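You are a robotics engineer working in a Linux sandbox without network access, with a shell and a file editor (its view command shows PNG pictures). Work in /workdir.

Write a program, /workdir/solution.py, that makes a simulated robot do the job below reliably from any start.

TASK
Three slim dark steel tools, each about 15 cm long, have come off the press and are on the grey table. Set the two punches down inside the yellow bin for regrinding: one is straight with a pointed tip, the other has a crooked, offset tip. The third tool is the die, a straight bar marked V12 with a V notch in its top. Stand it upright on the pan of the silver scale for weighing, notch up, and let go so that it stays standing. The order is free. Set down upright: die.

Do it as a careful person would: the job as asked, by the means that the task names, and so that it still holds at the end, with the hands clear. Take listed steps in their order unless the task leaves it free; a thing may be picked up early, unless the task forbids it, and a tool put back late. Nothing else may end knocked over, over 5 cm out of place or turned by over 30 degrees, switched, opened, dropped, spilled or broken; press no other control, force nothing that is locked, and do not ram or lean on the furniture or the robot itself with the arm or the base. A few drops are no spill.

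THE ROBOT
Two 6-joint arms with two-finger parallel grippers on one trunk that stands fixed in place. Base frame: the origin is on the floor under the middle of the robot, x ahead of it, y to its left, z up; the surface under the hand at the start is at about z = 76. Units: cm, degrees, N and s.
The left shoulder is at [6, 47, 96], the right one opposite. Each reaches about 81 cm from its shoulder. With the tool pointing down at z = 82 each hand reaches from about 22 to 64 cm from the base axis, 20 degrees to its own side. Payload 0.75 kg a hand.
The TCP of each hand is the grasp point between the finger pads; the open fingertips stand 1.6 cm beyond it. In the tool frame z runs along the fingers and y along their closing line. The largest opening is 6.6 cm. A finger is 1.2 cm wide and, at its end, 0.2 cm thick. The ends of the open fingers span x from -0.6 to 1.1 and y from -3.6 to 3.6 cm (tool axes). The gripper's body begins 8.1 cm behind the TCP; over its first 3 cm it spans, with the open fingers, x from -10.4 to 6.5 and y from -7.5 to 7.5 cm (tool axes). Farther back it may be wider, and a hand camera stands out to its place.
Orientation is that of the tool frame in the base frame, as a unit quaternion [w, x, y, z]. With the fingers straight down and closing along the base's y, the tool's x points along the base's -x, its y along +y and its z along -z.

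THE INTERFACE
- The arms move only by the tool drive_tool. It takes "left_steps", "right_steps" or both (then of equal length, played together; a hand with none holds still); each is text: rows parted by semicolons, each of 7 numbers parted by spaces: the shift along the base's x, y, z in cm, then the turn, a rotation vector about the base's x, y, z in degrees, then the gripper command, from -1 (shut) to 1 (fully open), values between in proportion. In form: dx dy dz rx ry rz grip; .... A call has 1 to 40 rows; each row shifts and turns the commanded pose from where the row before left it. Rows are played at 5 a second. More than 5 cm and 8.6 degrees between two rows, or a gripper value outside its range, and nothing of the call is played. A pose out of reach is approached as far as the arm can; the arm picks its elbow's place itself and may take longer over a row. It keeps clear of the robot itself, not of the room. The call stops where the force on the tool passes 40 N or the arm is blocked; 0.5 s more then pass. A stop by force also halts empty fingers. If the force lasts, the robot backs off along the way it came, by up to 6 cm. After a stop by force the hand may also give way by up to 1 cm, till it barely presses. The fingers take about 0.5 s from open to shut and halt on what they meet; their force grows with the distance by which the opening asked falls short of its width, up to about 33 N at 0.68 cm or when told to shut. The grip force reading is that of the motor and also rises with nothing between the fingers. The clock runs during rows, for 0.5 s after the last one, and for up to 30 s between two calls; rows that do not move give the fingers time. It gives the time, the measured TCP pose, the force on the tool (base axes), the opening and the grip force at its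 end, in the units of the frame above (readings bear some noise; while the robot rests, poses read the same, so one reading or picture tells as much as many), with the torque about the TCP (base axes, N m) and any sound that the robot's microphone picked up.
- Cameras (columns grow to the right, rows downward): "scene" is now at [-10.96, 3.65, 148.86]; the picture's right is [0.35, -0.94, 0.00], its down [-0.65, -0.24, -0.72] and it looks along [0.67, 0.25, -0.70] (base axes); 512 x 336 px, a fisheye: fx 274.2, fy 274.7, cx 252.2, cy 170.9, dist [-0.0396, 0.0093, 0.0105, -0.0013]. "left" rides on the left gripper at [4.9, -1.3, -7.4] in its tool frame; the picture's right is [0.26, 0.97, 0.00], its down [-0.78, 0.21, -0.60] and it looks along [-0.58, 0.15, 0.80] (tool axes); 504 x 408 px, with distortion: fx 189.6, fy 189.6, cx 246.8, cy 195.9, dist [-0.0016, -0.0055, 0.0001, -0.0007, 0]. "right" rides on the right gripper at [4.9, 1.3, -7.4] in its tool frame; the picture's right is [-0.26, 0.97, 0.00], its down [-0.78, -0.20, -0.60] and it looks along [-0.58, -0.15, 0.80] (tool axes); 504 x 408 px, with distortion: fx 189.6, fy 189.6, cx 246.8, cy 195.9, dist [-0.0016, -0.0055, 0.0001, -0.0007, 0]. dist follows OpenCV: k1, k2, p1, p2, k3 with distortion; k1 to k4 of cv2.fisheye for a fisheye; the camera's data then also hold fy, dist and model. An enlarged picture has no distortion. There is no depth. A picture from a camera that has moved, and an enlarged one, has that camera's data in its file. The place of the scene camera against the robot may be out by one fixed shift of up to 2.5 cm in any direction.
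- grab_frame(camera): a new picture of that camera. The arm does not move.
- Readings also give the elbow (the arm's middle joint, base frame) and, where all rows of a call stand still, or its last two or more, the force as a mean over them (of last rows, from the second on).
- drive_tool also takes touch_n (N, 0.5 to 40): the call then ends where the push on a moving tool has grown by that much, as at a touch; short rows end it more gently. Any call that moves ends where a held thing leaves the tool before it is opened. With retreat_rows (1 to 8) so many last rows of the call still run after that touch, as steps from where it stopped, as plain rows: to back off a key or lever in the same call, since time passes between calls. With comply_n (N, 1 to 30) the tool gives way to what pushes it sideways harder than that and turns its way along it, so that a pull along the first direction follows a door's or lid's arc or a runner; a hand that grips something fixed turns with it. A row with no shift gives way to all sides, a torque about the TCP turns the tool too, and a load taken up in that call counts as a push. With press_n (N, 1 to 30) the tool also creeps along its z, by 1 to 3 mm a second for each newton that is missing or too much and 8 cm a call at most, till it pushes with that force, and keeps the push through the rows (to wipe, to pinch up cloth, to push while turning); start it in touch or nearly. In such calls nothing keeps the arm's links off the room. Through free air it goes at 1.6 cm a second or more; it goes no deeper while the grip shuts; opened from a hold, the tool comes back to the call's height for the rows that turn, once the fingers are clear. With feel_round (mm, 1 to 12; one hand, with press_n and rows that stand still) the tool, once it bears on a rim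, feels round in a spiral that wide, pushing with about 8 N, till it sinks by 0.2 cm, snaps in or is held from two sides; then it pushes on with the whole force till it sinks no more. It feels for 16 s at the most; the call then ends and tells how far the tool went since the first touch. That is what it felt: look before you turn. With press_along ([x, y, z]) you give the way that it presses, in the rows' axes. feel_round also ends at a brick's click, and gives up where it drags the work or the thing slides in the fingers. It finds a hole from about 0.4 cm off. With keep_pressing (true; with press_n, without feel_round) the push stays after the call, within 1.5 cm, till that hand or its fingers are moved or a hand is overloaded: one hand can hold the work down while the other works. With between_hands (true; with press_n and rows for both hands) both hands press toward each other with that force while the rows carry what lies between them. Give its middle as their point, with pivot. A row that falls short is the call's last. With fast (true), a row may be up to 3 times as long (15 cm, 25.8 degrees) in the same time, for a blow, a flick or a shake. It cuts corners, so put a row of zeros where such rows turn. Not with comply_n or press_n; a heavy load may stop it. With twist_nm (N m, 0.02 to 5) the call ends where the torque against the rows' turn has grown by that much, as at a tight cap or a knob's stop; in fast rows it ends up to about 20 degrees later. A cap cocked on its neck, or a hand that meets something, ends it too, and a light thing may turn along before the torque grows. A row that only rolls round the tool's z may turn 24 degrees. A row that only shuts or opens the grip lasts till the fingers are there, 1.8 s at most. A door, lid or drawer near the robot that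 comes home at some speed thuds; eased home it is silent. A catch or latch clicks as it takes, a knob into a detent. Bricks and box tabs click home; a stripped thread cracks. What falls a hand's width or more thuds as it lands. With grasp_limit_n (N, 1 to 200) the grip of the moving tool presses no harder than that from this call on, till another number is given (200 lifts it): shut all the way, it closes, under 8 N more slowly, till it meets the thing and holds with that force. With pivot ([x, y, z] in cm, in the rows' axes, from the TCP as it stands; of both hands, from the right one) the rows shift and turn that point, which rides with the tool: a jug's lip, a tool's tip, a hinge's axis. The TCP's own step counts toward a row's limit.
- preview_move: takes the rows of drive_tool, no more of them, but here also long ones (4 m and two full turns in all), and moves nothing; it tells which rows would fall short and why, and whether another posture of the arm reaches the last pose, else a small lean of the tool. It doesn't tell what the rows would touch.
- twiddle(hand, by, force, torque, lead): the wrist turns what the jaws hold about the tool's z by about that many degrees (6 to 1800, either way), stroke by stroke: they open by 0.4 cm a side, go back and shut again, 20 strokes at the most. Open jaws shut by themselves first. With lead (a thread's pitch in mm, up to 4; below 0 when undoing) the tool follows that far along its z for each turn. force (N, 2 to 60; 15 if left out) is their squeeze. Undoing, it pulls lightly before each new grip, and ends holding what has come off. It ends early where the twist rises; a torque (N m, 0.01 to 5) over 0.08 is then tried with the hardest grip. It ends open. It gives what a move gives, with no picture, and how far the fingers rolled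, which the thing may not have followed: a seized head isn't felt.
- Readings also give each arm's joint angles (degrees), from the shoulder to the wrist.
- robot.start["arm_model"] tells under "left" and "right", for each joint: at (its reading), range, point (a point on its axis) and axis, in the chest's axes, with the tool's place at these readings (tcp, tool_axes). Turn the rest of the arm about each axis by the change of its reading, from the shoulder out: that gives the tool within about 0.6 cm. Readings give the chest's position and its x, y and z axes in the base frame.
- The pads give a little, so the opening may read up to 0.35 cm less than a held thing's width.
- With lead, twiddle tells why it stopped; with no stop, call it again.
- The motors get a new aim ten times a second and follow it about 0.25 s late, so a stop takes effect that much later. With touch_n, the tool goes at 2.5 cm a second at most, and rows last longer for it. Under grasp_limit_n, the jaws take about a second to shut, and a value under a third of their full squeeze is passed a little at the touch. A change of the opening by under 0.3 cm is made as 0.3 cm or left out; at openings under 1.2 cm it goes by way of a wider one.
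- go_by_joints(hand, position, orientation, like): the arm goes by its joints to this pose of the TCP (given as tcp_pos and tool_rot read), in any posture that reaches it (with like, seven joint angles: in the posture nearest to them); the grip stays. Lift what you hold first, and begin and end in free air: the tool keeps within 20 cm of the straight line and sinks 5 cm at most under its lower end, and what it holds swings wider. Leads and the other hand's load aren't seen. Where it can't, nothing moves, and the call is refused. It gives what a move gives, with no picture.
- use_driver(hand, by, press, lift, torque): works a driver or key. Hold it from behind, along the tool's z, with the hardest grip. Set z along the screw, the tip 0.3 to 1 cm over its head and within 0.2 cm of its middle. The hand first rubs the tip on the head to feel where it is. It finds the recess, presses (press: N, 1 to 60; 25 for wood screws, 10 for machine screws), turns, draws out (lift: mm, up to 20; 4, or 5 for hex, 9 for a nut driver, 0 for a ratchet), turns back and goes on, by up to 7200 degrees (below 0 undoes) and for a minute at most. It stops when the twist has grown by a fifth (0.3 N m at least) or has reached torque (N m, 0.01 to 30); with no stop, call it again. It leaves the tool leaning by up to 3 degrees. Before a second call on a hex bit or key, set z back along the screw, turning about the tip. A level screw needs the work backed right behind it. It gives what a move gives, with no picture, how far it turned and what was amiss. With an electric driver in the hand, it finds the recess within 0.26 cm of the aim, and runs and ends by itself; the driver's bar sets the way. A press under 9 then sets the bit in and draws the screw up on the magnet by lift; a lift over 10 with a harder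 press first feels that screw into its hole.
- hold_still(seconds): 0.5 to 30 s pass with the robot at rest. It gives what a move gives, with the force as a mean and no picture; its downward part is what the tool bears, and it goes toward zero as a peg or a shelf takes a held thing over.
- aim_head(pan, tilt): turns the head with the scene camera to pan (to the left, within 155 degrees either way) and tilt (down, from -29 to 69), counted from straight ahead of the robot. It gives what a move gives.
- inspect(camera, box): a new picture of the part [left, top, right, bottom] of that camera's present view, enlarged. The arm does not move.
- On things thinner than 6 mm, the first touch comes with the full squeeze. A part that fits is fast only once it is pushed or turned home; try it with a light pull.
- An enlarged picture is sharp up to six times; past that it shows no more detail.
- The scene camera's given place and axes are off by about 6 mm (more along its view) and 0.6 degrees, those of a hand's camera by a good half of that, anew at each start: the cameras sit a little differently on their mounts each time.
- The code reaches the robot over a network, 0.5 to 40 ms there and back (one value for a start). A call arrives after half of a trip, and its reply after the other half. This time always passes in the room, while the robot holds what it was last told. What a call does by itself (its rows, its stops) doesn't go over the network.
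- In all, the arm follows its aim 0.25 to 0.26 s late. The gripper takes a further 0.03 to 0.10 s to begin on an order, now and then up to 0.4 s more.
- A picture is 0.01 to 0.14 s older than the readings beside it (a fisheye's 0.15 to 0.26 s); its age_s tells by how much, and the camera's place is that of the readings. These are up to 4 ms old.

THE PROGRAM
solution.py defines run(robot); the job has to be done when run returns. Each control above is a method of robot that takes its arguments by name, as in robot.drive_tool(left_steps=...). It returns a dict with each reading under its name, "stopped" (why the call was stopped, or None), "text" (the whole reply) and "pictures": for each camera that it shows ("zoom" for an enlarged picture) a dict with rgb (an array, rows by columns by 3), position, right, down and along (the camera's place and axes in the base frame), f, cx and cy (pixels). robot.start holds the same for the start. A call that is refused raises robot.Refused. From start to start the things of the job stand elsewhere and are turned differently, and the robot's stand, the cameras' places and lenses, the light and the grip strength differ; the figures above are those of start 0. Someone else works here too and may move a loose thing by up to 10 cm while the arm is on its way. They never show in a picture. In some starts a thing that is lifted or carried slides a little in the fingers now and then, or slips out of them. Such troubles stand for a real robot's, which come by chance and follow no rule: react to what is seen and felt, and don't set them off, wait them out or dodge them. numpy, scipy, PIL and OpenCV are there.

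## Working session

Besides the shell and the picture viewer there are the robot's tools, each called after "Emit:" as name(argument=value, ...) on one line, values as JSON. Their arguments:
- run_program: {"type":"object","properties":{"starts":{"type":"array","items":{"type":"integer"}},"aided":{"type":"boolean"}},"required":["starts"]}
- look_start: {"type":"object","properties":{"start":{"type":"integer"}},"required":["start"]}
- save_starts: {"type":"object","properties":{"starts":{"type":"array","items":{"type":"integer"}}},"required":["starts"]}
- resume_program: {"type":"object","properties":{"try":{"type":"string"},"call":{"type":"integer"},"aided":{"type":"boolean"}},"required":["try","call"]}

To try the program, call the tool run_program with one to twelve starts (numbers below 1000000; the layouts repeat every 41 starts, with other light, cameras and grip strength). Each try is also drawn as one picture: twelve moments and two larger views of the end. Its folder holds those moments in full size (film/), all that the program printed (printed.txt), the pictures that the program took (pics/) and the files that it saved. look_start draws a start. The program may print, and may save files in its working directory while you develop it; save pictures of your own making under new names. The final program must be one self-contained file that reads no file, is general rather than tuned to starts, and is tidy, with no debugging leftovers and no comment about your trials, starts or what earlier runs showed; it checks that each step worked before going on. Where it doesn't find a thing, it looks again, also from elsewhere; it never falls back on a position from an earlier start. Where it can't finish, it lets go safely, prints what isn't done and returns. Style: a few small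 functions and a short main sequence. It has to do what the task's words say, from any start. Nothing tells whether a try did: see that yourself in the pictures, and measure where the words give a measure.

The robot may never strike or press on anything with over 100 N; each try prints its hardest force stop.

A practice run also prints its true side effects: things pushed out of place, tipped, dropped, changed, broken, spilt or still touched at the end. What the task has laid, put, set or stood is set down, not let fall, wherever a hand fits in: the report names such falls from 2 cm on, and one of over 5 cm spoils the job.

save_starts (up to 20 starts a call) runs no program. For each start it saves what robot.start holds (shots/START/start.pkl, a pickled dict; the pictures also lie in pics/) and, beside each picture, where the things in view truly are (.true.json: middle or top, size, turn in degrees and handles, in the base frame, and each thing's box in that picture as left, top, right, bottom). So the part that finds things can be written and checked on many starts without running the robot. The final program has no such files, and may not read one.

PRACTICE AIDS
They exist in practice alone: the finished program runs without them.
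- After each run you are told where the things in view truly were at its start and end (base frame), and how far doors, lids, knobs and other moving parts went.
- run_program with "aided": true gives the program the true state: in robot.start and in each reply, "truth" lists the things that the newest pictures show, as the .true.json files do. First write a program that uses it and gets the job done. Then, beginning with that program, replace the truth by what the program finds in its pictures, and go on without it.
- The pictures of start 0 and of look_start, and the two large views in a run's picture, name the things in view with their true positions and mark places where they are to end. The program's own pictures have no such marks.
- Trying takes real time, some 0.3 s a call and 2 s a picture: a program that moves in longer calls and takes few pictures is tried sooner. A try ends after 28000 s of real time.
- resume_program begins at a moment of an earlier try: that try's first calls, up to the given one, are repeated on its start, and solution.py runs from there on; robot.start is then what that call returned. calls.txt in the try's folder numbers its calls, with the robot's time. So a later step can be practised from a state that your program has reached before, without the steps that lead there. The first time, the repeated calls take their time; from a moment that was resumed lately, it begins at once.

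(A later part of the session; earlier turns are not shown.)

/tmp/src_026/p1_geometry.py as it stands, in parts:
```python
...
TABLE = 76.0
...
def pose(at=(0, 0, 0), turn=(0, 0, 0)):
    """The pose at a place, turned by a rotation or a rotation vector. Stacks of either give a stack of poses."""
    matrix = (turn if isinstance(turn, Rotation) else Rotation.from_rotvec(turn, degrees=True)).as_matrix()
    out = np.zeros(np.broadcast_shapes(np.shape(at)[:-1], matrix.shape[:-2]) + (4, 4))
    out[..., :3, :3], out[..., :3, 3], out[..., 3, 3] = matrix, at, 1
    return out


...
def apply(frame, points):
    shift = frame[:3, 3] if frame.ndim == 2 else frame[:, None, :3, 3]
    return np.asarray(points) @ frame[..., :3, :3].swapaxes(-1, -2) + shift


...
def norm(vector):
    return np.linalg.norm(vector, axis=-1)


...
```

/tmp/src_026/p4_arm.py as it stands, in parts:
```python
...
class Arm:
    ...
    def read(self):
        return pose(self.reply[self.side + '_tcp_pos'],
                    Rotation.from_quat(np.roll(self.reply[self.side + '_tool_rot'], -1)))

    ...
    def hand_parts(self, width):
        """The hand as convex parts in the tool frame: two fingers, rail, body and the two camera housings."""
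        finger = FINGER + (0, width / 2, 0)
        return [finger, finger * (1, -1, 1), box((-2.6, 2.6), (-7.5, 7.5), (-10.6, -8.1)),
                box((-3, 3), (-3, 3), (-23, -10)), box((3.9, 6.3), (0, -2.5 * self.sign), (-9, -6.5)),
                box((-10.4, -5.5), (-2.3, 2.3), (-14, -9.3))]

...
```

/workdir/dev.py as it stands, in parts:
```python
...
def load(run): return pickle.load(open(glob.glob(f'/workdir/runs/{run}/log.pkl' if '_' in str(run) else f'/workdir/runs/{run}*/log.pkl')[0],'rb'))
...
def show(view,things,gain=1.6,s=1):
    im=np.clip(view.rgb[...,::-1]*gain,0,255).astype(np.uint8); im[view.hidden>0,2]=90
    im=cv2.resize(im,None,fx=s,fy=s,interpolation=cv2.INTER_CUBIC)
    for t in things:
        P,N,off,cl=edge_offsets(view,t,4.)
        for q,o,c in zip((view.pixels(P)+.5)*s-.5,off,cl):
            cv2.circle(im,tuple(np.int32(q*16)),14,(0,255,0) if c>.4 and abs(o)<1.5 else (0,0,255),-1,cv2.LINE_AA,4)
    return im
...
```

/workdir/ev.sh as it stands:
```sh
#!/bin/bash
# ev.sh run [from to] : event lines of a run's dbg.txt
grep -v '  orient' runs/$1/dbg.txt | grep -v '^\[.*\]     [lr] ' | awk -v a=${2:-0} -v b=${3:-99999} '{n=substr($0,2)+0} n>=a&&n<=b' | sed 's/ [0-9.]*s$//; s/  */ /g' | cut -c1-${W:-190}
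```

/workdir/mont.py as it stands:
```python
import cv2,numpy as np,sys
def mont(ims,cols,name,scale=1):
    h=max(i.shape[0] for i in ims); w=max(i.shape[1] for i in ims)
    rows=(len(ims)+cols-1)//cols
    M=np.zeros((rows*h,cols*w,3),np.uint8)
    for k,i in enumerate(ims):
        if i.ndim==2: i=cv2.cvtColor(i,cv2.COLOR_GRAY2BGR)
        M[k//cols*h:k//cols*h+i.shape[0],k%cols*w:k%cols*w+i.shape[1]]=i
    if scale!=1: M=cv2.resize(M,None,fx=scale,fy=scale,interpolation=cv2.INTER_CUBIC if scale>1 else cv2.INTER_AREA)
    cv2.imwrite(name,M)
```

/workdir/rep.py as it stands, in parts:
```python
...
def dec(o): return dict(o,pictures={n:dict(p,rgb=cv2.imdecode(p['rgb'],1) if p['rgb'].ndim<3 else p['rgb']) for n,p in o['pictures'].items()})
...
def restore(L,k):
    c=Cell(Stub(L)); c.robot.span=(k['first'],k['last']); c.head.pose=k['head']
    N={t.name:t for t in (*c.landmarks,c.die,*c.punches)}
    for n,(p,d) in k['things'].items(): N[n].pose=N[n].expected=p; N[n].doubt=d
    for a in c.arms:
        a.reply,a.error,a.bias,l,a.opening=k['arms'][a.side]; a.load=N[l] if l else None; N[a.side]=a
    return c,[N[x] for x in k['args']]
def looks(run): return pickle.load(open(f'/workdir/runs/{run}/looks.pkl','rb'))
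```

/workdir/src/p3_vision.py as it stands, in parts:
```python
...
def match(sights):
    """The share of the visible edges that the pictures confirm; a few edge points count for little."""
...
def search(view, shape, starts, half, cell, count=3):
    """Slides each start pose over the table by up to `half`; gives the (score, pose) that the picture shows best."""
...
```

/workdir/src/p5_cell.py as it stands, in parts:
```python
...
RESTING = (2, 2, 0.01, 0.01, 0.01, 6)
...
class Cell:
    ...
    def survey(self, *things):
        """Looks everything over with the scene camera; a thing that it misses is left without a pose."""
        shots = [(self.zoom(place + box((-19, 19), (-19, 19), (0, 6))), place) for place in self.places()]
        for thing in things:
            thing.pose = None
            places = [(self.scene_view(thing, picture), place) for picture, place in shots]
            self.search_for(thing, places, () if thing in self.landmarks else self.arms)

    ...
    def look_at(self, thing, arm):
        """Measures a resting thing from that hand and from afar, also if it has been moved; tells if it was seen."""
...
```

```bash
cd /workdir; grep -v '  orient' runs/030_start118/dbg.txt | awk '{n=substr($0,2)+0} n>=205&&n<=232' | sed 's/  */ /g; s/| TRUE None yaw None tilt None low 0//' | cut -c1-170; for r in 023_start88 023_start91 025_start111; do echo $r; grep -v '  orient' runs/$r/dbg.txt | grep -B6 -m1 'does not get down' | sed 's/  */ /g; s/| TRUE None yaw None tilt None low 0//' | cut -c1-150; done; python3 - <<'E'
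from rep import *
L=load('030_start118')
ims=[dec(L[i][2])['pictures']['zoom']['rgb'][...,::-1] for i in range(len(L)) if L[i][0]=='inspect' and 198<=i<=201 or i in (223,224,225,226) and L[i][0]=='inspect']
M=np.zeros((1024,2048,3),np.uint8)
for i,im in enumerate(ims):
    im=np.clip(im*1.5,0,255).astype(np.uint8); M[512*(i//4):512*(i//4)+im.shape[0],512*(i%4):512*(i%4)+im.shape[1]]=im
cv2.imwrite('v/a.png',cv2.resize(M,None,fx=.75,fy=.75,interpolation=cv2.INTER_AREA))
E
```

```text
[205 265.0] l 14 d [ 0. 0. -2. 0. 0. 0.] at [ 39.5 -14. 79.8] q [ 56. 45. 26. -75.] F [ 5. -8. -1.] w 5.39 0.0 STOP stopped in row 8 (left hand): the force on the tool ch
[205 265.0] !! TROUBLE the left hand does not get down
[205 265.0] >> pick right offset punch 
[206 280.9] l 40 d [-11.5 50.7 26.5 39.8 21. 72.6] at [ 28.4 36.3 107.8] q [108. -1. 92. 0.] F [ 2. -2. -2.] w 5.39 0.1 
[207 283.5] l 10 d [ 2.3 10.2 0. 0. 0. 25.1] at [ 30.8 46.5 107.8] q [108. -1. 92. 1.] F [11. -2. 4.] w 5.39 0.1 
[208 284.8] r 3 d [0. 0. 0. 0. 0. 0.] at [ 30.3 -46.4 106. ] q [113. 0. 89. -0.] F [-0. -0. -0.] w 5.39 0.0 
[209 293.2] r 39 d [ 10.5 25.6 -16.2 6.7 12.7 -92.1] at [ 40.8 -20.9 90. ] q [102. 16. 55. 113.] F [2. 1. 6.] w 5.39 0.1 
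[213 293.2] look_at True 0.63 [0.63] offset punch at [ 40.3 -18.2 76.8] az -92 lean 90.0 low 76.00  [-0.1 -0.4 0.6 0. -0.9 -1.2] 1.1s
[214 296.5] r 8 d [ 0.5 -0.3 -8. 2.4 1. -0.4] at [ 41.2 -21.1 82.1] q [106. 24. 43. 103.] F [2. 2. 6.] w 5.39 0.0 
[218 296.5] look_at True 0.71 [0.71] offset punch at [ 40. -17.9 76.8] az -92 lean 90.0 low 76.00  [ 0. -0. 0.3 -0.5 1.2 -1.1] 0.8s
[219 298.8] r 4 d [-0.3 -0.2 -2.5 0.4 -2. 0.2] at [ 41. -21.4 79.6] q [110. 27. 36. 99.] F [ 4. -0. 6.] w 5.39 0.1 
[220 302.9] r 19 d [ 0. 0. -2.8 0. 0. 0. ] at [ 41. -21.3 77.6] q [110. 30. 33. 95.] F [ 0. -0. 0.] w 5.42 0.7 STOP stopped in row 18 (right hand): the force on the tool 
[224 302.9] look_at True 0.63 [0.63] offset punch at [ 39.9 -17.9 76.8] az -92 lean 90.0 low 76.00  [ 0. -0. 0. -0.3 2.3 -0.9] 0.8s
[225 305.3] r 3 d [0. 0. 0. 0. 0. 0.] at [ 41. -21.3 77.6] q [110. 30. 34. 95.] F [-2. -2. 1.] w 1.78 22.0 
[226 308.0] r 8 d [0. 0. 5.5 0. 0. 0. ] at [ 40.6 -21.6 81.8] q [109. 24. 41. 102.] F [-2. 0. -0.] w 0.0 15.5 STOP stopped in row 8 (right hand): the held thing left the 
[226 308.0] !! TROUBLE the offset punch left the fingers
[226 308.0] >> punch_in_bin offset punch
[227 316.7] r 40 d [-10.6 -24.2 24.2 -5. -13.4 94.2] at [ 30.4 -45.5 106.2] q [110. 3. 92. -4.] F [9. 1. 2.] w 0.0 16.4 
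[228 317.7] r 2 d [ 0. -1.2 0. 0. 0. -2.8] at [ 30.5 -46.7 106.2] q [110. 3. 92. -4.] F [9. 0. 4.] w 0.0 15.9 
[229 319.0] l 3 d [0. 0. 0. 0. 0. 0.] at [ 30.7 46.6 107.8] q [109. -1. 92. 1.] F [2. 1. 4.] w 6.61 0.0 
[230 326.4] l 34 d [ 7.9 -28.7 -4.5 -3.7 4.4 74.9] at [ 38.3 18.1 103.2] q [ 79. 3. 86. 114.] F [-12. 10. -5.] w 6.61 0.1 
023_start88
[165 230.9] look_at True 0.72 [0.72, 0.39] offset punch at [ 32.2 -19.6 76.7] az -90 lean 90.0 low 76.00  [-0.3 -0. 1.1 -1.1 0.7 3.7] 1.1s
[166 233.9] r 6 d [ 1. -1.2 -3.3 -2.1 2.1 -1.1] at [ 32.8 -23.2 78.5] q [132. 62. 26. 67.] F [-10. -5. 6.] w 5.35 0.1 
[167 234.8] r 2 d [ 0.5 0.2 0. 0.2 -0.6 -0.2] at [ 33.3 -23. 78.4] q [131. 63. 26. 66.] F [-8. -4. 6.] w 5.35 0.0 
[168 236.9] r 16 d [ 0. 0. -2.3 0. 0. 0. ] at [ 33.4 -23. 77.9] q [131. 64. 25. 64.] F [-5. -2. 0.] w 5.34 0.0 STOP stopped in row 7 (right hand): the
[169 238.4] r 13 d [ 0. 0. -1.9 0. 0. 0. ] at [ 33.5 -23. 77.9] q [131. 64. 25. 64.] F [-5. -2. 1.] w 5.34 0.0 STOP stopped in row 5 (right hand): the
[170 240.3] r 13 d [ 0. 0. -1.9 0. 0. 0. ] at [ 33.6 -23. 77.9] q [131. 65. 26. 64.] F [-3. -2. 2.] w 5.34 0.1 STOP stopped in row 7 (right hand): the
[170 240.3] !! TROUBLE the right hand does not get down
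023_start91
[114 132.3] l 8 d [ 0.5 -0. -7.7 0.2 1.1 -0. ] at [33. 38.2 81.8] q [136. 28. 39. 75.] F [ 2. -1. 6.] w 5.41 0.1 
[118 132.3] look_at True 0.77 [0.77, 0.82] straight punch at [32.9 35. 76.7] az 93 lean 90.0 low 76.00  [-0. -0. 1. -0.4 -3.9 1. ] 1.1s
[119 135.0] l 4 d [-0.3 -0. -2.9 -0.1 2.3 -0.2] at [32.4 38.1 78.6] q [136. 32. 36. 71.] F [-9. 1. 5.] w 5.41 0.0 
[120 137.2] l 17 d [ 0. 0. -2.5 0. 0. 0. ] at [32.5 38.1 77.9] q [136. 33. 35. 70.] F [-3. 2. 3.] w 5.38 0.0 STOP stopped in row 9 (left hand): the fo
[121 138.8] l 12 d [ 0. 0. -1.8 0. 0. 0. ] at [32.5 38.1 77.9] q [136. 33. 35. 70.] F [-5. 2. 4.] w 5.38 0.0 STOP stopped in row 5 (left hand): the fo
[122 140.5] l 12 d [ 0. 0. -1.8 0. 0. 0. ] at [32.5 38.1 77.8] q [136. 33. 35. 69.] F [-6. 0. 4.] w 5.38 0.0 STOP stopped in row 6 (left hand): the fo
[122 140.5] !! TROUBLE the left hand does not get down
025_start111
[162 215.9] l 9 d [-0.6 -0.1 -9. 0.8 -1.6 1.9] at [ 30.9 -10.2 83.1] q [ 66. 17. 43. -38.] F [ 1. -3. 5.] w 5.41 0.0 
[166 215.9] look_at True 0.77 [0.77, 0.73] offset punch at [ 31.5 -14.1 76.8] az -90 lean 90.0 low 76.00  [ 0.2 -0.1 -0.6 1.7 0.8 1.1] 1.3s
[167 218.7] l 4 d [-0. -0.1 -2.4 -0.5 0.6 -0.5] at [ 30.7 -10.2 80.8] q [ 67. 19. 40. -40.] F [ 1. -2. 6.] w 5.41 0.0 
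[168 220.0] l 20 d [ 0. 0. -2.9 0. 0. 0. ] at [ 30.5 -10. 80.1] q [ 67. 19. 40. -41.] F [-1. 1. -2.] w 5.41 0.1 STOP stopped in row 4 (left hand): the
[169 223.4] l 15 d [ 0. 0. -2.2 0. 0. 0. ] at [ 30.5 -10.1 79.5] q [ 67. 20. 39. -42.] F [-3. 3. -1.] w 5.41 0.0 STOP stopped in row 14 (left hand): t
[170 226.1] l 11 d [ 0. 0. -1.6 0. 0. 0. ] at [ 30.6 -10.1 79. ] q [ 66. 20. 39. -42.] F [-6. 12. 5.] w 5.41 0.0 
[170 226.1] !! TROUBLE the left hand does not get down
```

View /workdir/v/a.png

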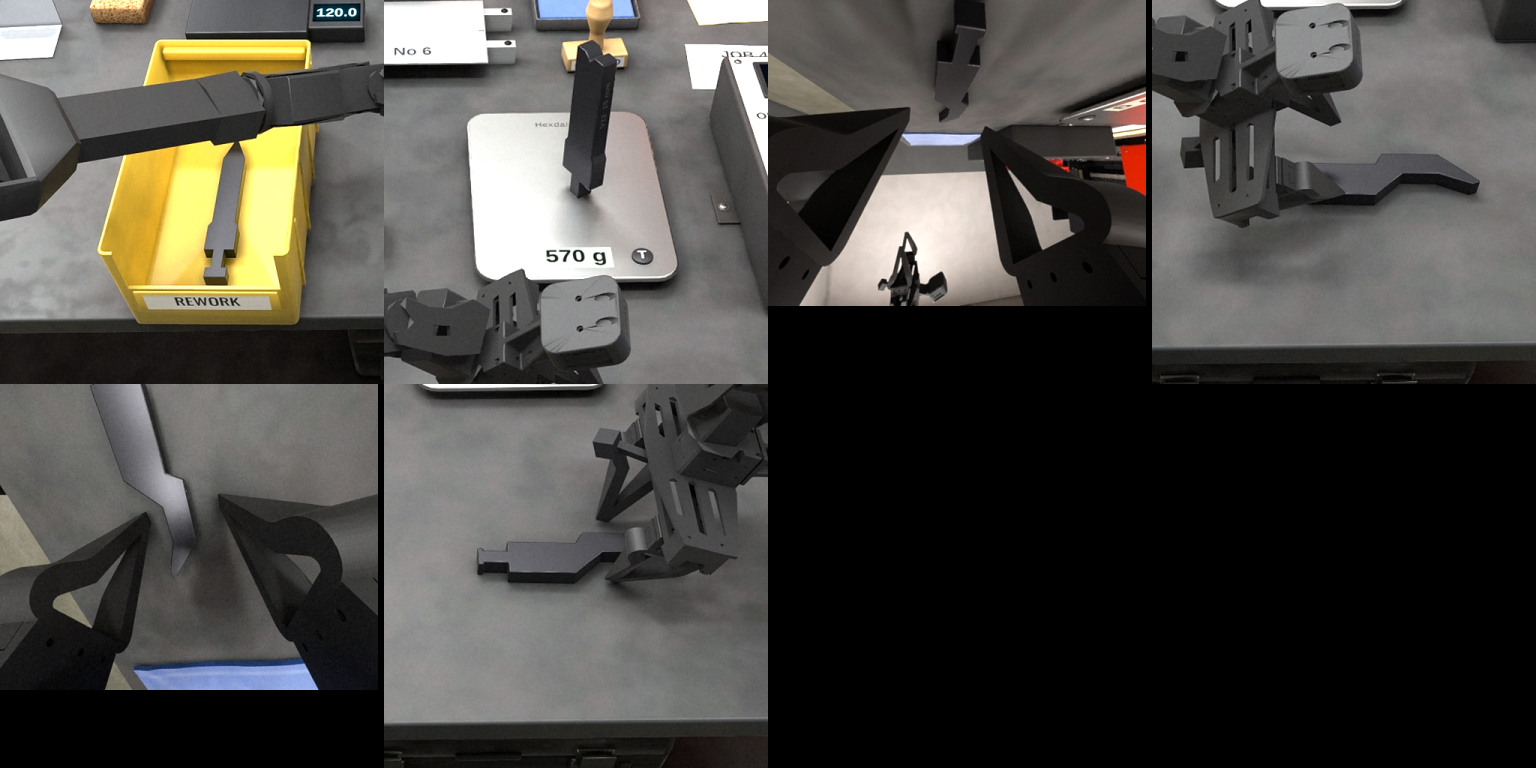

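```bash
cd /workdir; export OMP_NUM_THREADS=1 OPENBLAS_NUM_THREADS=1; cat > t51.py <<'E'
from rep import *
import os,sys,re
for run in [r for r in sorted(os.listdir('runs')) if r[:3] in ('023','024','025','026','030')][int(sys.argv[1])::2]:
    L=load(run)
    for k in looks(run):
        if k['name']!='look_at': continue
        n,kw,o=L[k['first']-1]
        if n!='drive_tool' or 'touch_n' not in kw: continue
        c,a=restore(L,k); t,arm=a
        low=lambda T:min(apply(T,p)[:,2].min() for p in arm.hand_parts(arm.width)[:2])-TABLE
        b=low(arm.pose); r=c.look_at(*a)
        w=[o2[arm.side+'_grip_width'] for n2,_,o2 in L[k['last']+1:k['last']+3] if n2=='drive_tool']
        print(run,k['last'],arm.side[0],t.name[:4],'touch',kw['touch_n'],'stop',int(bool(o['stopped'])),'read %.1f before %.1f after %.1f'%(low(arm.read),b,low(arm.pose)),'Fz',o[arm.side+'_ft_force'][2],w,flush=True)
E
(python3 t51.py 0 > /tmp/l0.txt 2>&1 &) ; timeout 570 python3 t51.py 1 > /tmp/l1.txt 2>&1; sleep 8; cat /tmp/l?.txt > /tmp/l.txt; python3 - <<'E'
import numpy as np
R=[l.split() for l in open('/tmp/l.txt')]
A=np.array([[float(r[i]) for i in (5,7,9,11,13)] for r in R]); print(len(A))
for t in (8,14,20):
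  for s in (0,1):
    B=A[(A[:,0]==t)&(A[:,1]==s)]
    if len(B): print(t,s,len(B),'read/before/after mean',B[:,2:].mean(0).round(2),'sd',B[:,2:].std(0).round(2),'min',B[:,2:].min(0),'max',B[:,2:].max(0))
for r in sorted(R,key=lambda r:-float(r[13]))[:14]: print(' '.join(r))
E
```

```text
135
8 0 2 read/before/after mean [-0.7 -0.5 -0.6] sd [0.2 0.1 0.2] min [-0.9 -0.6 -0.8] max [-0.5 -0.4 -0.4]
8 1 129 read/before/after mean [-0.07  0.24  0.12] sd [0.25 0.34 0.35] min [-1.  -0.4 -0.7] max [0.7 1.3 0.9]
14 0 1 read/before/after mean [0.3 0.3 0.3] sd [0. 0. 0.] min [0.3 0.3 0.3] max [0.3 0.3 0.3]
20 0 3 read/before/after mean [0.6  0.03 0.  ] sd [0.29 0.37 0.33] min [ 0.2 -0.4 -0.4] max [0.9 0.5 0.4]
025_start114 107 l stra touch 8 stop 1 read -0.1 before 1.1 after 0.9 Fz 0.5 [2.33, 2.31]
025_start107 158 l offs touch 8 stop 1 read 0.7 before 1.0 after 0.9 Fz -0.3 [2.74, 2.77]
025_start115 170 r offs touch 8 stop 1 read 0.4 before 1.3 after 0.9 Fz 2.6 [1.76, 1.76]
023_start90 160 r offs touch 8 stop 1 read -0.1 before 0.9 after 0.8 Fz -0.2 [2.77, 2.76]
030_start186 224 r offs touch 8 stop 1 read 0.1 before 0.6 after 0.8 Fz 3.9 [1.77, 0.0]
024_start103 199 l stra touch 8 stop 1 read 0.3 before 0.9 after 0.8 Fz -2.3 [2.3, 2.3]
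024_start97 113 l stra touch 8 stop 1 read -0.2 before 0.9 after 0.8 Fz 0.5 [2.37, 2.37]
026_start102 162 r offs touch 8 stop 1 read -0.5 before 1.1 after 0.7 Fz -1.1 [1.81, 1.81]
026_start142 113 l stra touch 8 stop 1 read -0.0 before 0.7 after 0.7 Fz 2.7 [2.41, 2.41]
030_start165 158 r offs touch 8 stop 1 read -0.1 before 0.7 after 0.7 Fz -0.8 [2.77, 2.77]
030_start119 113 l stra touch 8 stop 1 read -0.4 before 0.4 after 0.7 Fz 0.9 [2.38, 2.38]
030_start167 107 l stra touch 8 stop 1 read -0.4 before 0.8 after 0.7 Fz 2.0 [2.35, 2.35]
023_start88 222 r offs touch 8 stop 1 read 0.3 before 0.7 after 0.6 Fz 4.2 [2.06, 1.95]
024_start102 165 r offs touch 8 stop 1 read -0.2 before 0.8 after 0.6 Fz 2.9 [1.76, 1.76]
```

```bash
cd /workdir; export OMP_NUM_THREADS=1 OPENBLAS_NUM_THREADS=1; ./ev.sh 030_start182 47 480 | cut -c1-120 | head -50; cat > t52.py <<'E'
from rep import *
import dev,re
L=load('030_start182'); K=looks('030_start182')
k=K[1]
_b=best_fit; ims=[]
def bf(thing,trials,reach,support=None):
    S=_b(thing,trials,reach,support)
    if thing.name=='die':
        p=thing.pose; m=[round(float(match([s])),2) for s in S]
        thing.doubt=(2,2,1,8,8,6); S2=_b(thing,[(p,[v for v,_ in S])],10,support)
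        print('  ',len(trials),p[:3,3],'%.2f'%match(S),m,'-> loose',thing.pose[:3,3],'%.2f'%match(S2),[round(float(match([s])),2) for s in S2],np.round(np.degrees(np.arcsin(thing.pose[2,:2]))))
        if norm(p[:2,3]-(26,-9))<8: ims.extend(show(v,[thing]) for v,_ in S2)
        thing.doubt=RESTING; thing.pose=p
    return S
dev.best_fit=bf
c,_=restore(L,k); c.robot.span=(51,64)
for a in c.arms: a.reply=L[50][2]; a.load=None; a.error=np.eye(4)
c.survey(c.die)
mont(ims[:6],'v/a.png') if 0 else None
M=np.zeros((512,512*max(1,len(ims[:4])),3),np.uint8)
for i,im in enumerate(ims[:4]): M[:im.shape[0],512*i:512*i+im.shape[1]]=im
cv2.imwrite('v/a.png',M)
E
python3 t52.py
```

```text
[ 47 46.9] !! TROUBLE the die left the fingers
[ 47 46.9] !! TROUBLE the die left the fingers
[ 47 46.9] >> die_on_pan die
[ 64 56.9] search_for False 0.47 die none
[ 78 79.4] search_for False 0.39 die none
[ 91 85.8] search_for False 0.30 die none
[104 93.8] search_for False 0.44 die none
[113 101.2] search_for False 0.37 die none
[117 106.6] search_for False 0.88 die none
[127 119.2] search_for False 0.28 die none
[140 124.8] search_for False 0.40 die none
[149 132.0] search_for False 0.25 die none
[159 138.8] search_for False 0.39 die none
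[172 145.2] search_for False 0.31 die none
[189 161.1] search_for False 0.43 die none
[203 185.8] search_for False 0.37 die none
[216 192.5] search_for False 0.29 die none
[229 200.5] search_for False 0.46 die none
[240 207.4] search_for False 0.37 die none
[244 212.5] search_for False 0.88 die none
[255 224.6] search_for False 0.45 die none
[268 230.3] search_for False 0.39 die none
[277 237.5] search_for False 0.22 die none
[287 244.5] search_for False 0.43 die none
[300 250.9] search_for False 0.27 die none
[301 257.6] >> pick left straight punch 
[307 265.6] look_at True 0.83 [0.73, 0.83] straight punch at [35.8 36.3 76.7] az 90 lean 90.0 low 76.00 | TRUE None yaw 
[312 268.4] look_at True 0.80 [0.75, 0.8] straight punch at [35.7 35.8 76.7] az 90 lean 90.0 low 76.00 | TRUE None yaw N
[318 273.9] look_at True 0.80 [0.75, 0.8] straight punch at [35.7 35.5 76.7] az 90 lean 90.0 low 76.00 | TRUE None yaw N
[320 278.3] >> lay_in_bin left
[326 288.8] look_at_load 0.72 0.69 [0.49, 0.78] straight punch at [ 38.1 12.2 101.1] az 102 lean 68.2 low 97.46 | TRUE N
[332 293.6] look_at_load 0.71 0.59 [0.6, 0.69] straight punch at [36.7 11.1 83.5] az 98 lean 64.5 low 79.50 | TRUE None 
[332 293.6] plan cost 4.0 mid 3.8 gap 0.01 sink 1.3 walls 1.4
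[337 298.1] look_at_load 0.69 0.65 [0.53, 0.7] straight punch at [36.8 11.8 79.8] az 89 lean 69.2 low 76.29 | TRUE None 
[337 298.1] >> let_go left 
[340 304.0] >> punch_in_bin straight punch
[346 316.2] look_in_bin 29.75 shown 1.00
[346 316.2] >> pick right offset punch 
[355 347.1] look_at True 0.65 [0.59, 0.66] offset punch at [31.4 -8.4 76.7] az -90 lean 90.0 low 76.00 | TRUE None yaw N
[360 350.5] look_at True 0.64 [0.64, 0.64] offset punch at [31.6 -8.5 76.7] az -89 lean 90.0 low 76.00 | TRUE None yaw N
[366 357.2] look_at True 0.60 [0.58, 0.6] offset punch at [31.5 -8.6 76.7] az -90 lean 90.0 low 76.00 | TRUE None yaw No
[368 362.0] !! TROUBLE the offset punch left the fingers
[368 362.0] >> punch_in_bin offset punch
[376 384.2] look_in_bin 29.5 shown 1.00
[393 397.1] search_for True 0.65 offset punch at [31.1 -8.3 76.7] az -89 lean 90.0 low 76.00 | TRUE None yaw None tilt N
[393 397.1] >> pick right offset punch 
[400 419.6] look_at True 0.58 [0.58] offset punch at [31. -9.4 76.7] az -89 lean 90.0 low 76.00 | TRUE None yaw None til
[405 422.8] look_at True 0.65 [0.62, 0.65] offset punch at [31. -9.7 76.8] az -89 lean 90.0 low 76.00 | TRUE None yaw No
[411 429.2] look_at True 0.63 [0.59, 0.63] offset punch at [31. -9.7 76.7] az -90 lean 90.0 low 76.00 | TRUE None yaw No
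[413 434.0] >> lay_in_bin right
   10 [28.18  0.62 83.5 ] 0.40 [0.36, 0.0] -> loose [28.58  0.65 83.07] 0.40 [0.4, 0.0] [89.  1.]
   9 [28.47  0.61 83.5 ] 0.41 [0.37, 0.0] -> loose [28.76  0.61 83.05] 0.41 [0.41, 0.0] [89.  1.]
   11 [58.42 14.87 76.75] 0.50 [0.29, 0.42] -> loose [57.34 14.84 77.39] 0.50 [0.42, 0.54] [ -3. -21.]
   6 [56.06 14.56 77.92] 0.51 [0.39, 0.45] -> loose [56.66 14.69 77.74] 0.51 [0.44, 0.53] [ 2. 78.]
```

```bash
cd /workdir; export OMP_NUM_THREADS=1 OPENBLAS_NUM_THREADS=1; grep -v '  orient' runs/030_start182/dbg.txt | awk '{n=substr($0,2)+0} n>=91&&n<=118' | sed 's/  */ /g' | cut -c1-130; python3 - <<'E'
from rep import *
L=load('030_start182')
idx=[i for i in range(64,172) if L[i][0]=='inspect' and L[i][1]['camera']!='scene']
print([(i,L[i][1]['camera']) for i in idx])
ims=[dec(L[i][2])['pictures']['zoom']['rgb'][...,::-1] for i in idx[:6]]
M=np.zeros((816,1512,3),np.uint8)
for i,im in enumerate(ims):
    im=np.clip(im*1.5,0,255).astype(np.uint8); M[408*(i//3):408*(i//3)+im.shape[0],504*(i%3):504*(i%3)+im.shape[1]]=im
cv2.imwrite('v/a.png',M)
E
```

```text
[ 91 85.8] search_for False 0.30 die none 3.7s
[ 92 93.8] r 19 d [-19.1 17.3 0.4 -1. 2.9 39.1] at [ 27.3 -21.1 103. ] q [106. 1. 75. -4.] F [10. 10. 3.] w 3.59 0.1 
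[104 93.8] search_for False 0.44 die none 3.9s
[105 101.2] r 14 d [ 20.8 2.1 0.1 2.6 -1.4 -17.4] at [ 47.6 -19.2 103.4] q [67. 2. 81. -4.] F [-16. -12. -7.] w 3.59 0.0 
[113 101.2] search_for False 0.37 die none 3.6s
[114 106.6] r 6 d [ 5.7 2.9 -1.2 9.4 -14. -2.5] at [ 53.4 -16.3 102.4] q [70. 2. 60. -3.] F [-5. -3. 1.] w 3.59 0.1 
[117 106.6] search_for False 0.88 die none 1.4s
[118 113.8] r 26 d [-23.5 -30.6 3.4 -15.7 21.5 -33.3] at [ 30.1 -46.7 105.7] q [114. 0. 88. -0.] F [11. 1. 4.] w 3.59 0.1 
[(64, 'right'), (67, 'right'), (80, 'right'), (93, 'right'), (106, 'right'), (115, 'right'), (120, 'left'), (129, 'left'), (142, 'left'), (151, 'left'), (161, 'left')]
```

View /workdir/v/a.png

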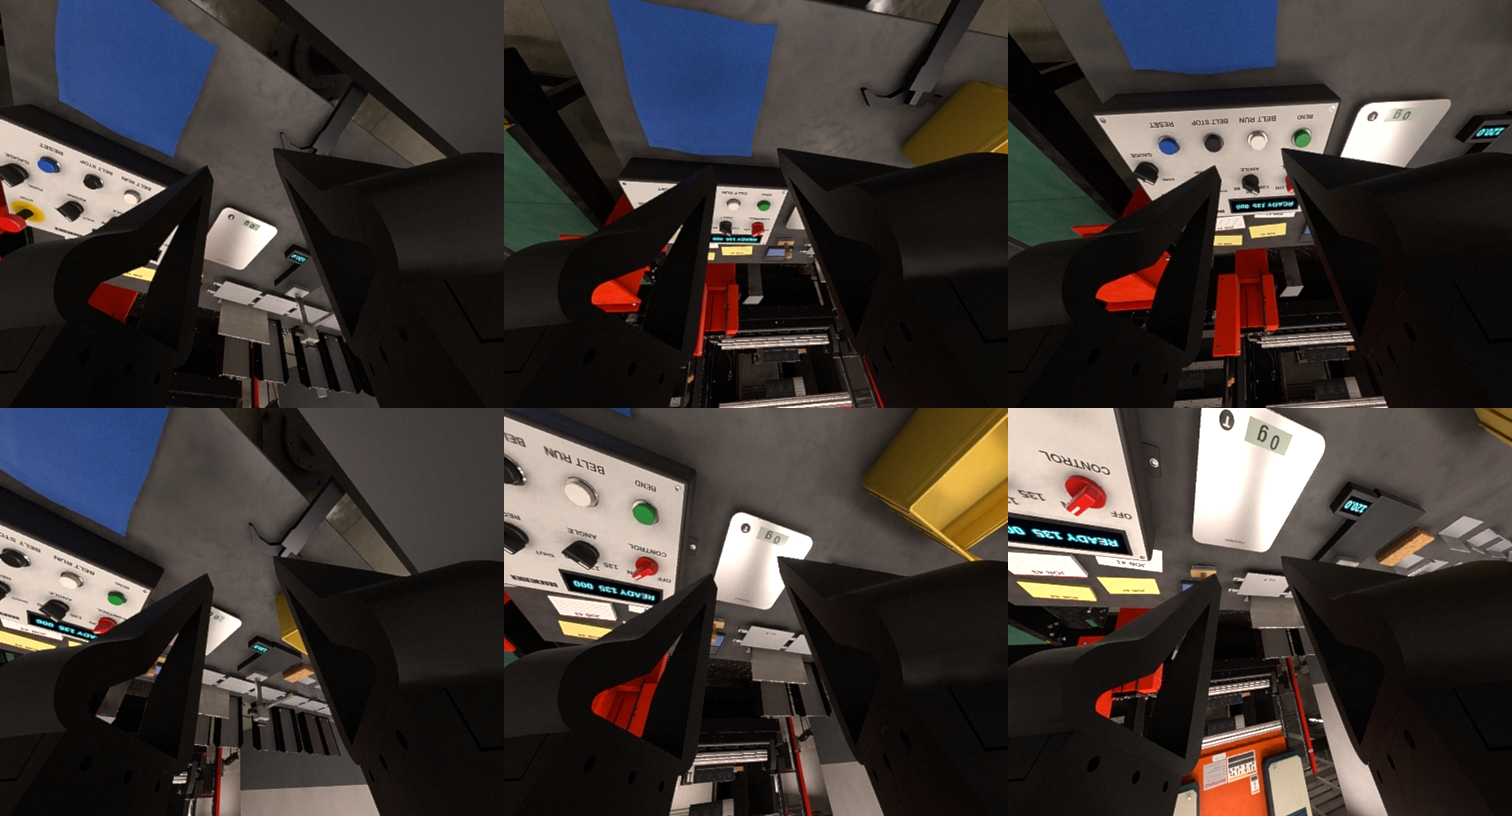

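```bash
cd /workdir; python3 - <<'E'
import re,glob,numpy as np
R=[]
for f in sorted(glob.glob('runs/02[3-6]*/dbg.txt')+glob.glob('runs/030*/dbg.txt')):
    s=open(f).read()
    for m in re.finditer(r'>> carry_to_pan right left\n.*?\]\s+r \d+ d \[(.*?)\] at \[(.*?)\].*?\n(?:.*\n){1,8}?.*look_at_load .*? lean (\S+) low (\S+)',s):
        R.append((float(m[4]),float(m[3]),float(m[2].split()[2]),f[5:17]))
A=np.array([r[:3] for r in R]); print(len(A)); print(np.percentile(A,[0,5,25,50,75,95,100],axis=0).T); print(sorted(R)[:5])
E
grep -h -B1 'TROUBLE the die left' runs/0[123]*/dbg.txt | grep ' r ' | sed 's/  */ /g' | cut -c1-110 | head -40
```

```text
0
[ 69 81.2] r 18 d [-3.1 -1.5 -3.1 -4.7 9.2 0. ] at [ 67.8 -41.6 96.1] q [ 24. 4. 88. -35.] F [-6. -1. -2.] w 0
[150 173.6] r 40 d [ -0.3 -0. -3. -68.8 -27.6 179.6] at [ 62.8 -42.5 90.9] q [68. 3. 60. -7.] F [-3. 0. -0.] w
[ 45 58.8] r 10 d [0. 0. 4. 0. 0. 0.] at [ 39.3 -19.2 96.2] q [108. 51. 59. -97.] F [11. 4. -3.] w 0.0 22.6 
[ 47 65.1] r 16 d [ 3.1 -4.3 2.2 0. 0. -10.7] at [ 30.7 -32.2 95.8] q [ 108. 28. 97. -147.] F [-2. 1. -8.] w 0
[ 45 61.8] r 15 d [ 3.9 -4.9 4.3 0. 0. -7.4] at [ 46.7 -18.8 96.2] q [ 93. 48. 60. -88.] F [-1. 0. -8.] w 0.0 
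[ 47 62.5] r 9 d [0. 0. 3.1 0. 0. 0. ] at [ 29.3 -22.8 95.4] q [115. -42. 78. 117.] F [ 2. 2. -8.] w 0.0 15.6 
[ 49 64.4] r 9 d [0. 0. 2.6 0. 0. 0. ] at [ 37.1 -21.7 96.2] q [ 83. 35. 99. -136.] F [ 6. 2. -6.] w 0.0 19.4 
[ 48 65.4] r 12 d [ 0.8 -1.3 3.8 0. 0. -1.9] at [ 45.1 -22.3 95.5] q [ 99. -45. 62. 97.] F [ 5. 7. -4.] w 0.0 
[ 48 65.6] r 10 d [0. 0. 4.6 0. 0. 0. ] at [ 46.3 -12.7 96.3] q [ 58. 44. 92. -100.] F [ 3. 2. -5.] w 0.0 25.6
[ 48 66.9] r 10 d [ 0.7 -0.6 2.9 0. 0. -1.6] at [ 26.3 -23.9 95.2] q [114. -36. 84. 128.] F [-1. -0. -7.] w 0.
[ 48 70.6] r 9 d [0. 0. 3.2 0. 0. 0. ] at [ 39.7 -28. 95.7] q [128. -56. 41. 89.] F [ 4. 3. -8.] w 0.0 22.3 
[ 47 59.2] r 13 d [ 2.7 -2.8 4.2 0. 0. -4.6] at [ 42.5 -13.9 96.8] q [97. 6. 44. -2.] F [ 2. 4. -6.] w 0.0 25.
[ 48 66.7] r 11 d [ 0.6 -0.9 3.5 0. 0. -1.5] at [ 39.3 -24.3 95.9] q [106. -45. 71. 107.] F [ 4. 6. -6.] w 0.0
[ 48 61.6] r 23 d [ 21.4 0.3 4.1 -0.6 -3.7 -57.9] at [ 44.4 -20.4 96.3] q [ 91. 48. 73. -103.] F [-1. -0. 1.] 
[ 47 58.0] r 15 d [ 3.9 -4.5 3.9 0. 0. -7.9] at [ 40.6 -20.5 96.8] q [ 76. 41. 100. -125.] F [ 6. 2. -6.] w 0.
[ 47 55.9] r 18 d [ 6.3 -6.4 4. 0.2 -0.2 -7.8] at [ 49.3 -22.7 97.4] q [ 99. -27. 43. 49.] F [-8. -6. -3.] w 0
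[ 48 56.0] r 12 d [ 1.2 -1.7 4.4 0. 0. -2.3] at [ 49.1 -18.3 96.9] q [ 99. 51. 44. -72.] F [-2. 0. -8.] w 0.0 
[ 48 57.4] r 18 d [ 8.5 -8.3 4.6 0. 0. -13.3] at [ 46.2 -14.2 96.7] q [ 99. 44. 40. -68.] F [ 8. 4. -5.] w 0.0
[ 47 56.2] r 16 d [ 6.2 -1.4 4.1 0.4 -0.7 2.1] at [ 53.9 -22.4 97.4] q [ 96. -39. 36. 64.] F [-7. -6. 1.] w 0.
[ 47 57.0] r 18 d [ 8.6 0.7 3.8 0.9 -1.1 7.2] at [ 54.3 -24.3 97.8] q [86. -5. 48. 11.] F [-16. -7. -4.] w 0.0
[ 47 58.3] r 16 d [ 6.6 -1. 2.8 0.3 -0.2 4.3] at [ 42.9 -23.7 96.1] q [111. -49. 51. 88.] F [-8. -6. 0.] w 0.0
[ 48 59.1] r 17 d [ 5.7 -8.6 4.6 1.9 -2.3 -11.3] at [ 52.4 -22. 96.7] q [ 57. 45. 93. -105.] F [14. 4. -3.] w 
[ 90 115.5] r 40 d [ 2.4 -0.5 19.6 17.2 17.6 -126.1] at [ 36.3 -24.3 95.6] q [ 106. -3. 66. -163.] F [4. 2. 4.
[132 171.3] r 31 d [ -5.6 -4.8 13.1 28.9 -31.8 35.7] at [ 46. -19.7 95.4] q [68. 0. 86. 8.] F [2. 2. 1.] w 0.0
[174 227.3] r 40 d [ 2.4 4.1 19.3 -23.2 -15.7 123.8] at [ 36.5 -29. 94.8] q [104. -0. 74. 154.] F [-0. 0. 1.] 
[217 282.6] r 28 d [ -2.3 -3.2 12.1 36. -21.9 0.8] at [ 41.7 -22.1 102.6] q [ 92. 9. 68. -32.] F [-10. -7. -6.
[259 340.9] r 40 d [ 12.5 2.4 19. 17.8 19.8 -110.6] at [ 29.9 -30.6 102.1] q [ 108. 7. 87. -130.] F [2. 1. 1.]
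[ 49 60.0] r 17 d [ 5.1 -7.2 3.7 0. 0. -10.8] at [ 47.2 -23. 96.4] q [109. -47. 39. 74.] F [-0. 3. -8.] w 0.0 
[ 53 64.0] r 17 d [ 6. -8.8 4.4 2.4 -2.9 -11.7] at [ 52.2 -21.3 96.1] q [ 58. 45. 92. -105.] F [-2. 0. -6.] w 
[ 49 59.1] r 18 d [ 6.7 -7.4 3.9 0.1 -0.2 -10. ] at [ 49.9 -23.7 97.5] q [106. -46. 36. 69.] F [-8. -6. -0.] w
[ 48 60.6] r 18 d [ 6.6 -8.2 4.8 1.2 -1. -16.3] at [ 53.1 -21.6 97. ] q [ 57. 45. 91. -100.] F [20. 4. 1.] w 0
[ 47 54.8] r 23 d [21.6 -0.1 3.9 2.5 -2.1 19.4] at [ 42.2 -16.6 95.4] q [105. -31. 42. 56.] F [1. 4. 2.] w 0.0
[ 47 66.5] r 19 d [18.8 5.1 4.1 2.4 -1.8 34.8] at [ 50.7 -24.5 96.3] q [102. -46. 42. 78.] F [-4. -3. -1.] w 0
[ 90 126.2] r 3 d [ 0. 0. -4.3 0. 0. 0. ] at [ 44.9 -24.1 98.3] q [112. -51. 44. 79.] F [ 1. -2. -1.] w 0.0 25
[ 48 49.2] r 24 d [ 23.7 -5.9 3.2 0.1 -1.9 -49.3] at [ 44.1 -16.1 94.9] q [100. 49. 52. -86.] F [-5. -2. -2.] 
[ 47 46.9] r 27 d [26.7 -5. 4.5 2.6 -1.7 23.8] at [39.3 -8. 96.1] q [ 88. -48. 63. 89.] F [2. 2. 1.] w 0.0 21.Traceback (most recent call last):
  File "<stdin>", line 7, in <module>
    return _quantile_unchecked(
        a, q, axis, out, overwrite_input, method, keepdims, weights)
    return _ureduce(a,
                    func=_quantile_ureduce_func,
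    ...<5 lines>...
                    overwrite_input=overwrite_input,
                    method=method)
    r = func(a, **kwargs)
    result = _quantile(arr,
                       quantiles=q,
    ...<2 lines>...
                       out=out,
                       weights=wgt)
    slices_having_nans = np.isnan(arr[-1, ...])
                                  ~~~^^^^^^^^^
IndexError: index -1 is out of bounds for axis 0 with size 0
```

```bash
cd /workdir; python3 - <<'E'
import re,glob,numpy as np
R=[]
for f in sorted(glob.glob('runs/02[3-6]*/dbg.txt')+glob.glob('runs/030*/dbg.txt')):
    on=False
    for l in open(f):
        if '>> carry_to_pan' in l: on=True
        m=re.search(r'look_at_load .*? lean (\S+) low (\S+)',l)
        if on and m: R.append((float(m[2]),float(m[1]),f[5:17])); on=False
A=np.array([r[:2] for r in R]); print(len(A)); print(np.percentile(A,[0,5,25,50,75,95,100],axis=0).T); print(sorted(R)[:5])
# where slipped dies came to rest
for f in sorted(glob.glob('runs/0[123]*/dbg.txt')):
    last=None; at=None; purpose=False
    for l in open(f):
        m=re.search(r' r \d+ d .*? at \[(.*?)\]',l)
        if m: last=np.array(m[1].split(),float)
        if 'DROP on' in l: purpose=True
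        if 'TROUBLE the die left' in l and at is None: at=last
        m=re.search(r'search_for (True|False) \S+ die (at \[(.*?)\] az (\S+))?',l)
        if m and at is not None:
            print(f[5:17],'harness' if purpose else 'natural',at,'->',m[3] and np.round(np.array(m[3].split(),float)-(*at[:2],0),1),m[4]); at=None; purpose=False
E
```

```text
63
[[76.21  80.266 82.34  83.08  83.86  84.808 97.46 ]
 [ 0.9    2.04   4.05   5.6    7.05  10.13  79.   ]]
[(76.21, 79.0, '024_start103'), (78.44, 6.2, '025_start106'), (78.96, 2.8, '030_start186'), (80.21, 3.4, '024_start103'), (80.77, 1.7, '026_start152')]
013_start17/ natural [ 67.8 -41.6  96.1] -> None None
013_start2/d natural [ 62.8 -42.5  90.9] -> [10.5 -2.9 78.6] -89
015_start23/ harness [ 39.3 -19.2  96.2] -> None None
015_start24/ harness [ 30.7 -32.2  95.8] -> None None
015_start25/ harness [ 46.7 -18.8  96.2] -> None None
017_start22/ harness [ 29.3 -22.8  95.4] -> [-0.2 -0.2 83.5] 57
017_start32/ harness [ 37.1 -21.7  96.2] -> [-1.  -0.6 83.5] -25
017_start33/ harness [ 45.1 -22.3  95.5] -> [-1.1  0.9 83.5] 159
017_start34/ harness [ 46.3 -12.7  96.3] -> [ 0.1 -1.2 83.5] 125
017_start35/ harness [ 26.3 -23.9  95.2] -> [ 6.7 -5.  77.9] -52
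017_start36/ harness [ 39.7 -28.   95.7] -> [-9.1 -0.1 77.9] 176
017_start37/ harness [ 42.5 -13.9  96.8] -> [-7.6  7.5 76.7] 149
017_start38/ harness [ 39.3 -24.3  95.9] -> [-1.6  0.8 83.5] -28
019_start52/ natural [ 44.4 -20.4  96.3] -> [-1.2  0.4 83.5] -69
020_start48/ harness [ 40.6 -20.5  96.8] -> [-0.9  0.3 83.5] -134
020_start51/ harness [ 49.3 -22.7  97.4] -> [ -3.6 -10.8  76.7] -100
020_start56/ harness [ 49.1 -18.3  96.9] -> [-1.8  0.1 83.5] -110
020_start59/ harness [ 46.2 -14.2  96.7] -> [-1.2  2.1 83.5] -13
020_start62/ harness [ 53.9 -22.4  97.4] -> [-2.1 -1.4 83.5] 159
020_start68/ harness [ 54.3 -24.3  97.8] -> [-3.9 -0.9 83.5] 10
020_start73/ harness [ 42.9 -23.7  96.1] -> None None
020_start75/ harness [ 52.4 -22.   96.7] -> [-11.2  -1.3  76.7] -159
020_start75/ natural [ 36.3 -24.3  95.6] -> [ 5.6  2.2 76.7] 26
020_start75/ natural [ 46.  -19.7  95.4] -> [-6.2 -5.7 76.8] -124
020_start75/ natural [ 36.5 -29.   94.8] -> [ 3.5  3.  76.7] 59
020_start75/ natural [ 41.7 -22.1 102.6] -> [-12.9  -5.3  76.8] -163
020_start75/ natural [ 29.9 -30.6 102.1] -> [10.6  1.5 76.7] 2
022_start10/ harness [ 47.2 -23.   96.4] -> [ -2.3 -10.1  76.8] -91
022_start34/ harness [ 52.2 -21.3  96.1] -> [-9.7 -2.  76.7] -165
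022_start51/ harness [ 49.9 -23.7  97.5] -> [-11.7  -0.3  77.9] -177
022_start75/ harness [ 53.1 -21.6  97. ] -> [-11.8  -4.   76.7] -140
023_start92/ natural [ 42.2 -16.6  95.4] -> [ 0.7 -0.3 83.5] -170
024_start103 natural [ 50.7 -24.5  96.3] -> [-1.1 11.  76.7] 94
024_start103 natural [ 44.9 -24.1  98.3] -> [-7.4  0.2 76.8] 162
030_start121 natural [ 44.1 -16.1  94.9] -> [-2.1  1.7 83.5] -83
030_start182 natural [39.3 -8.  96.1] -> None None
```

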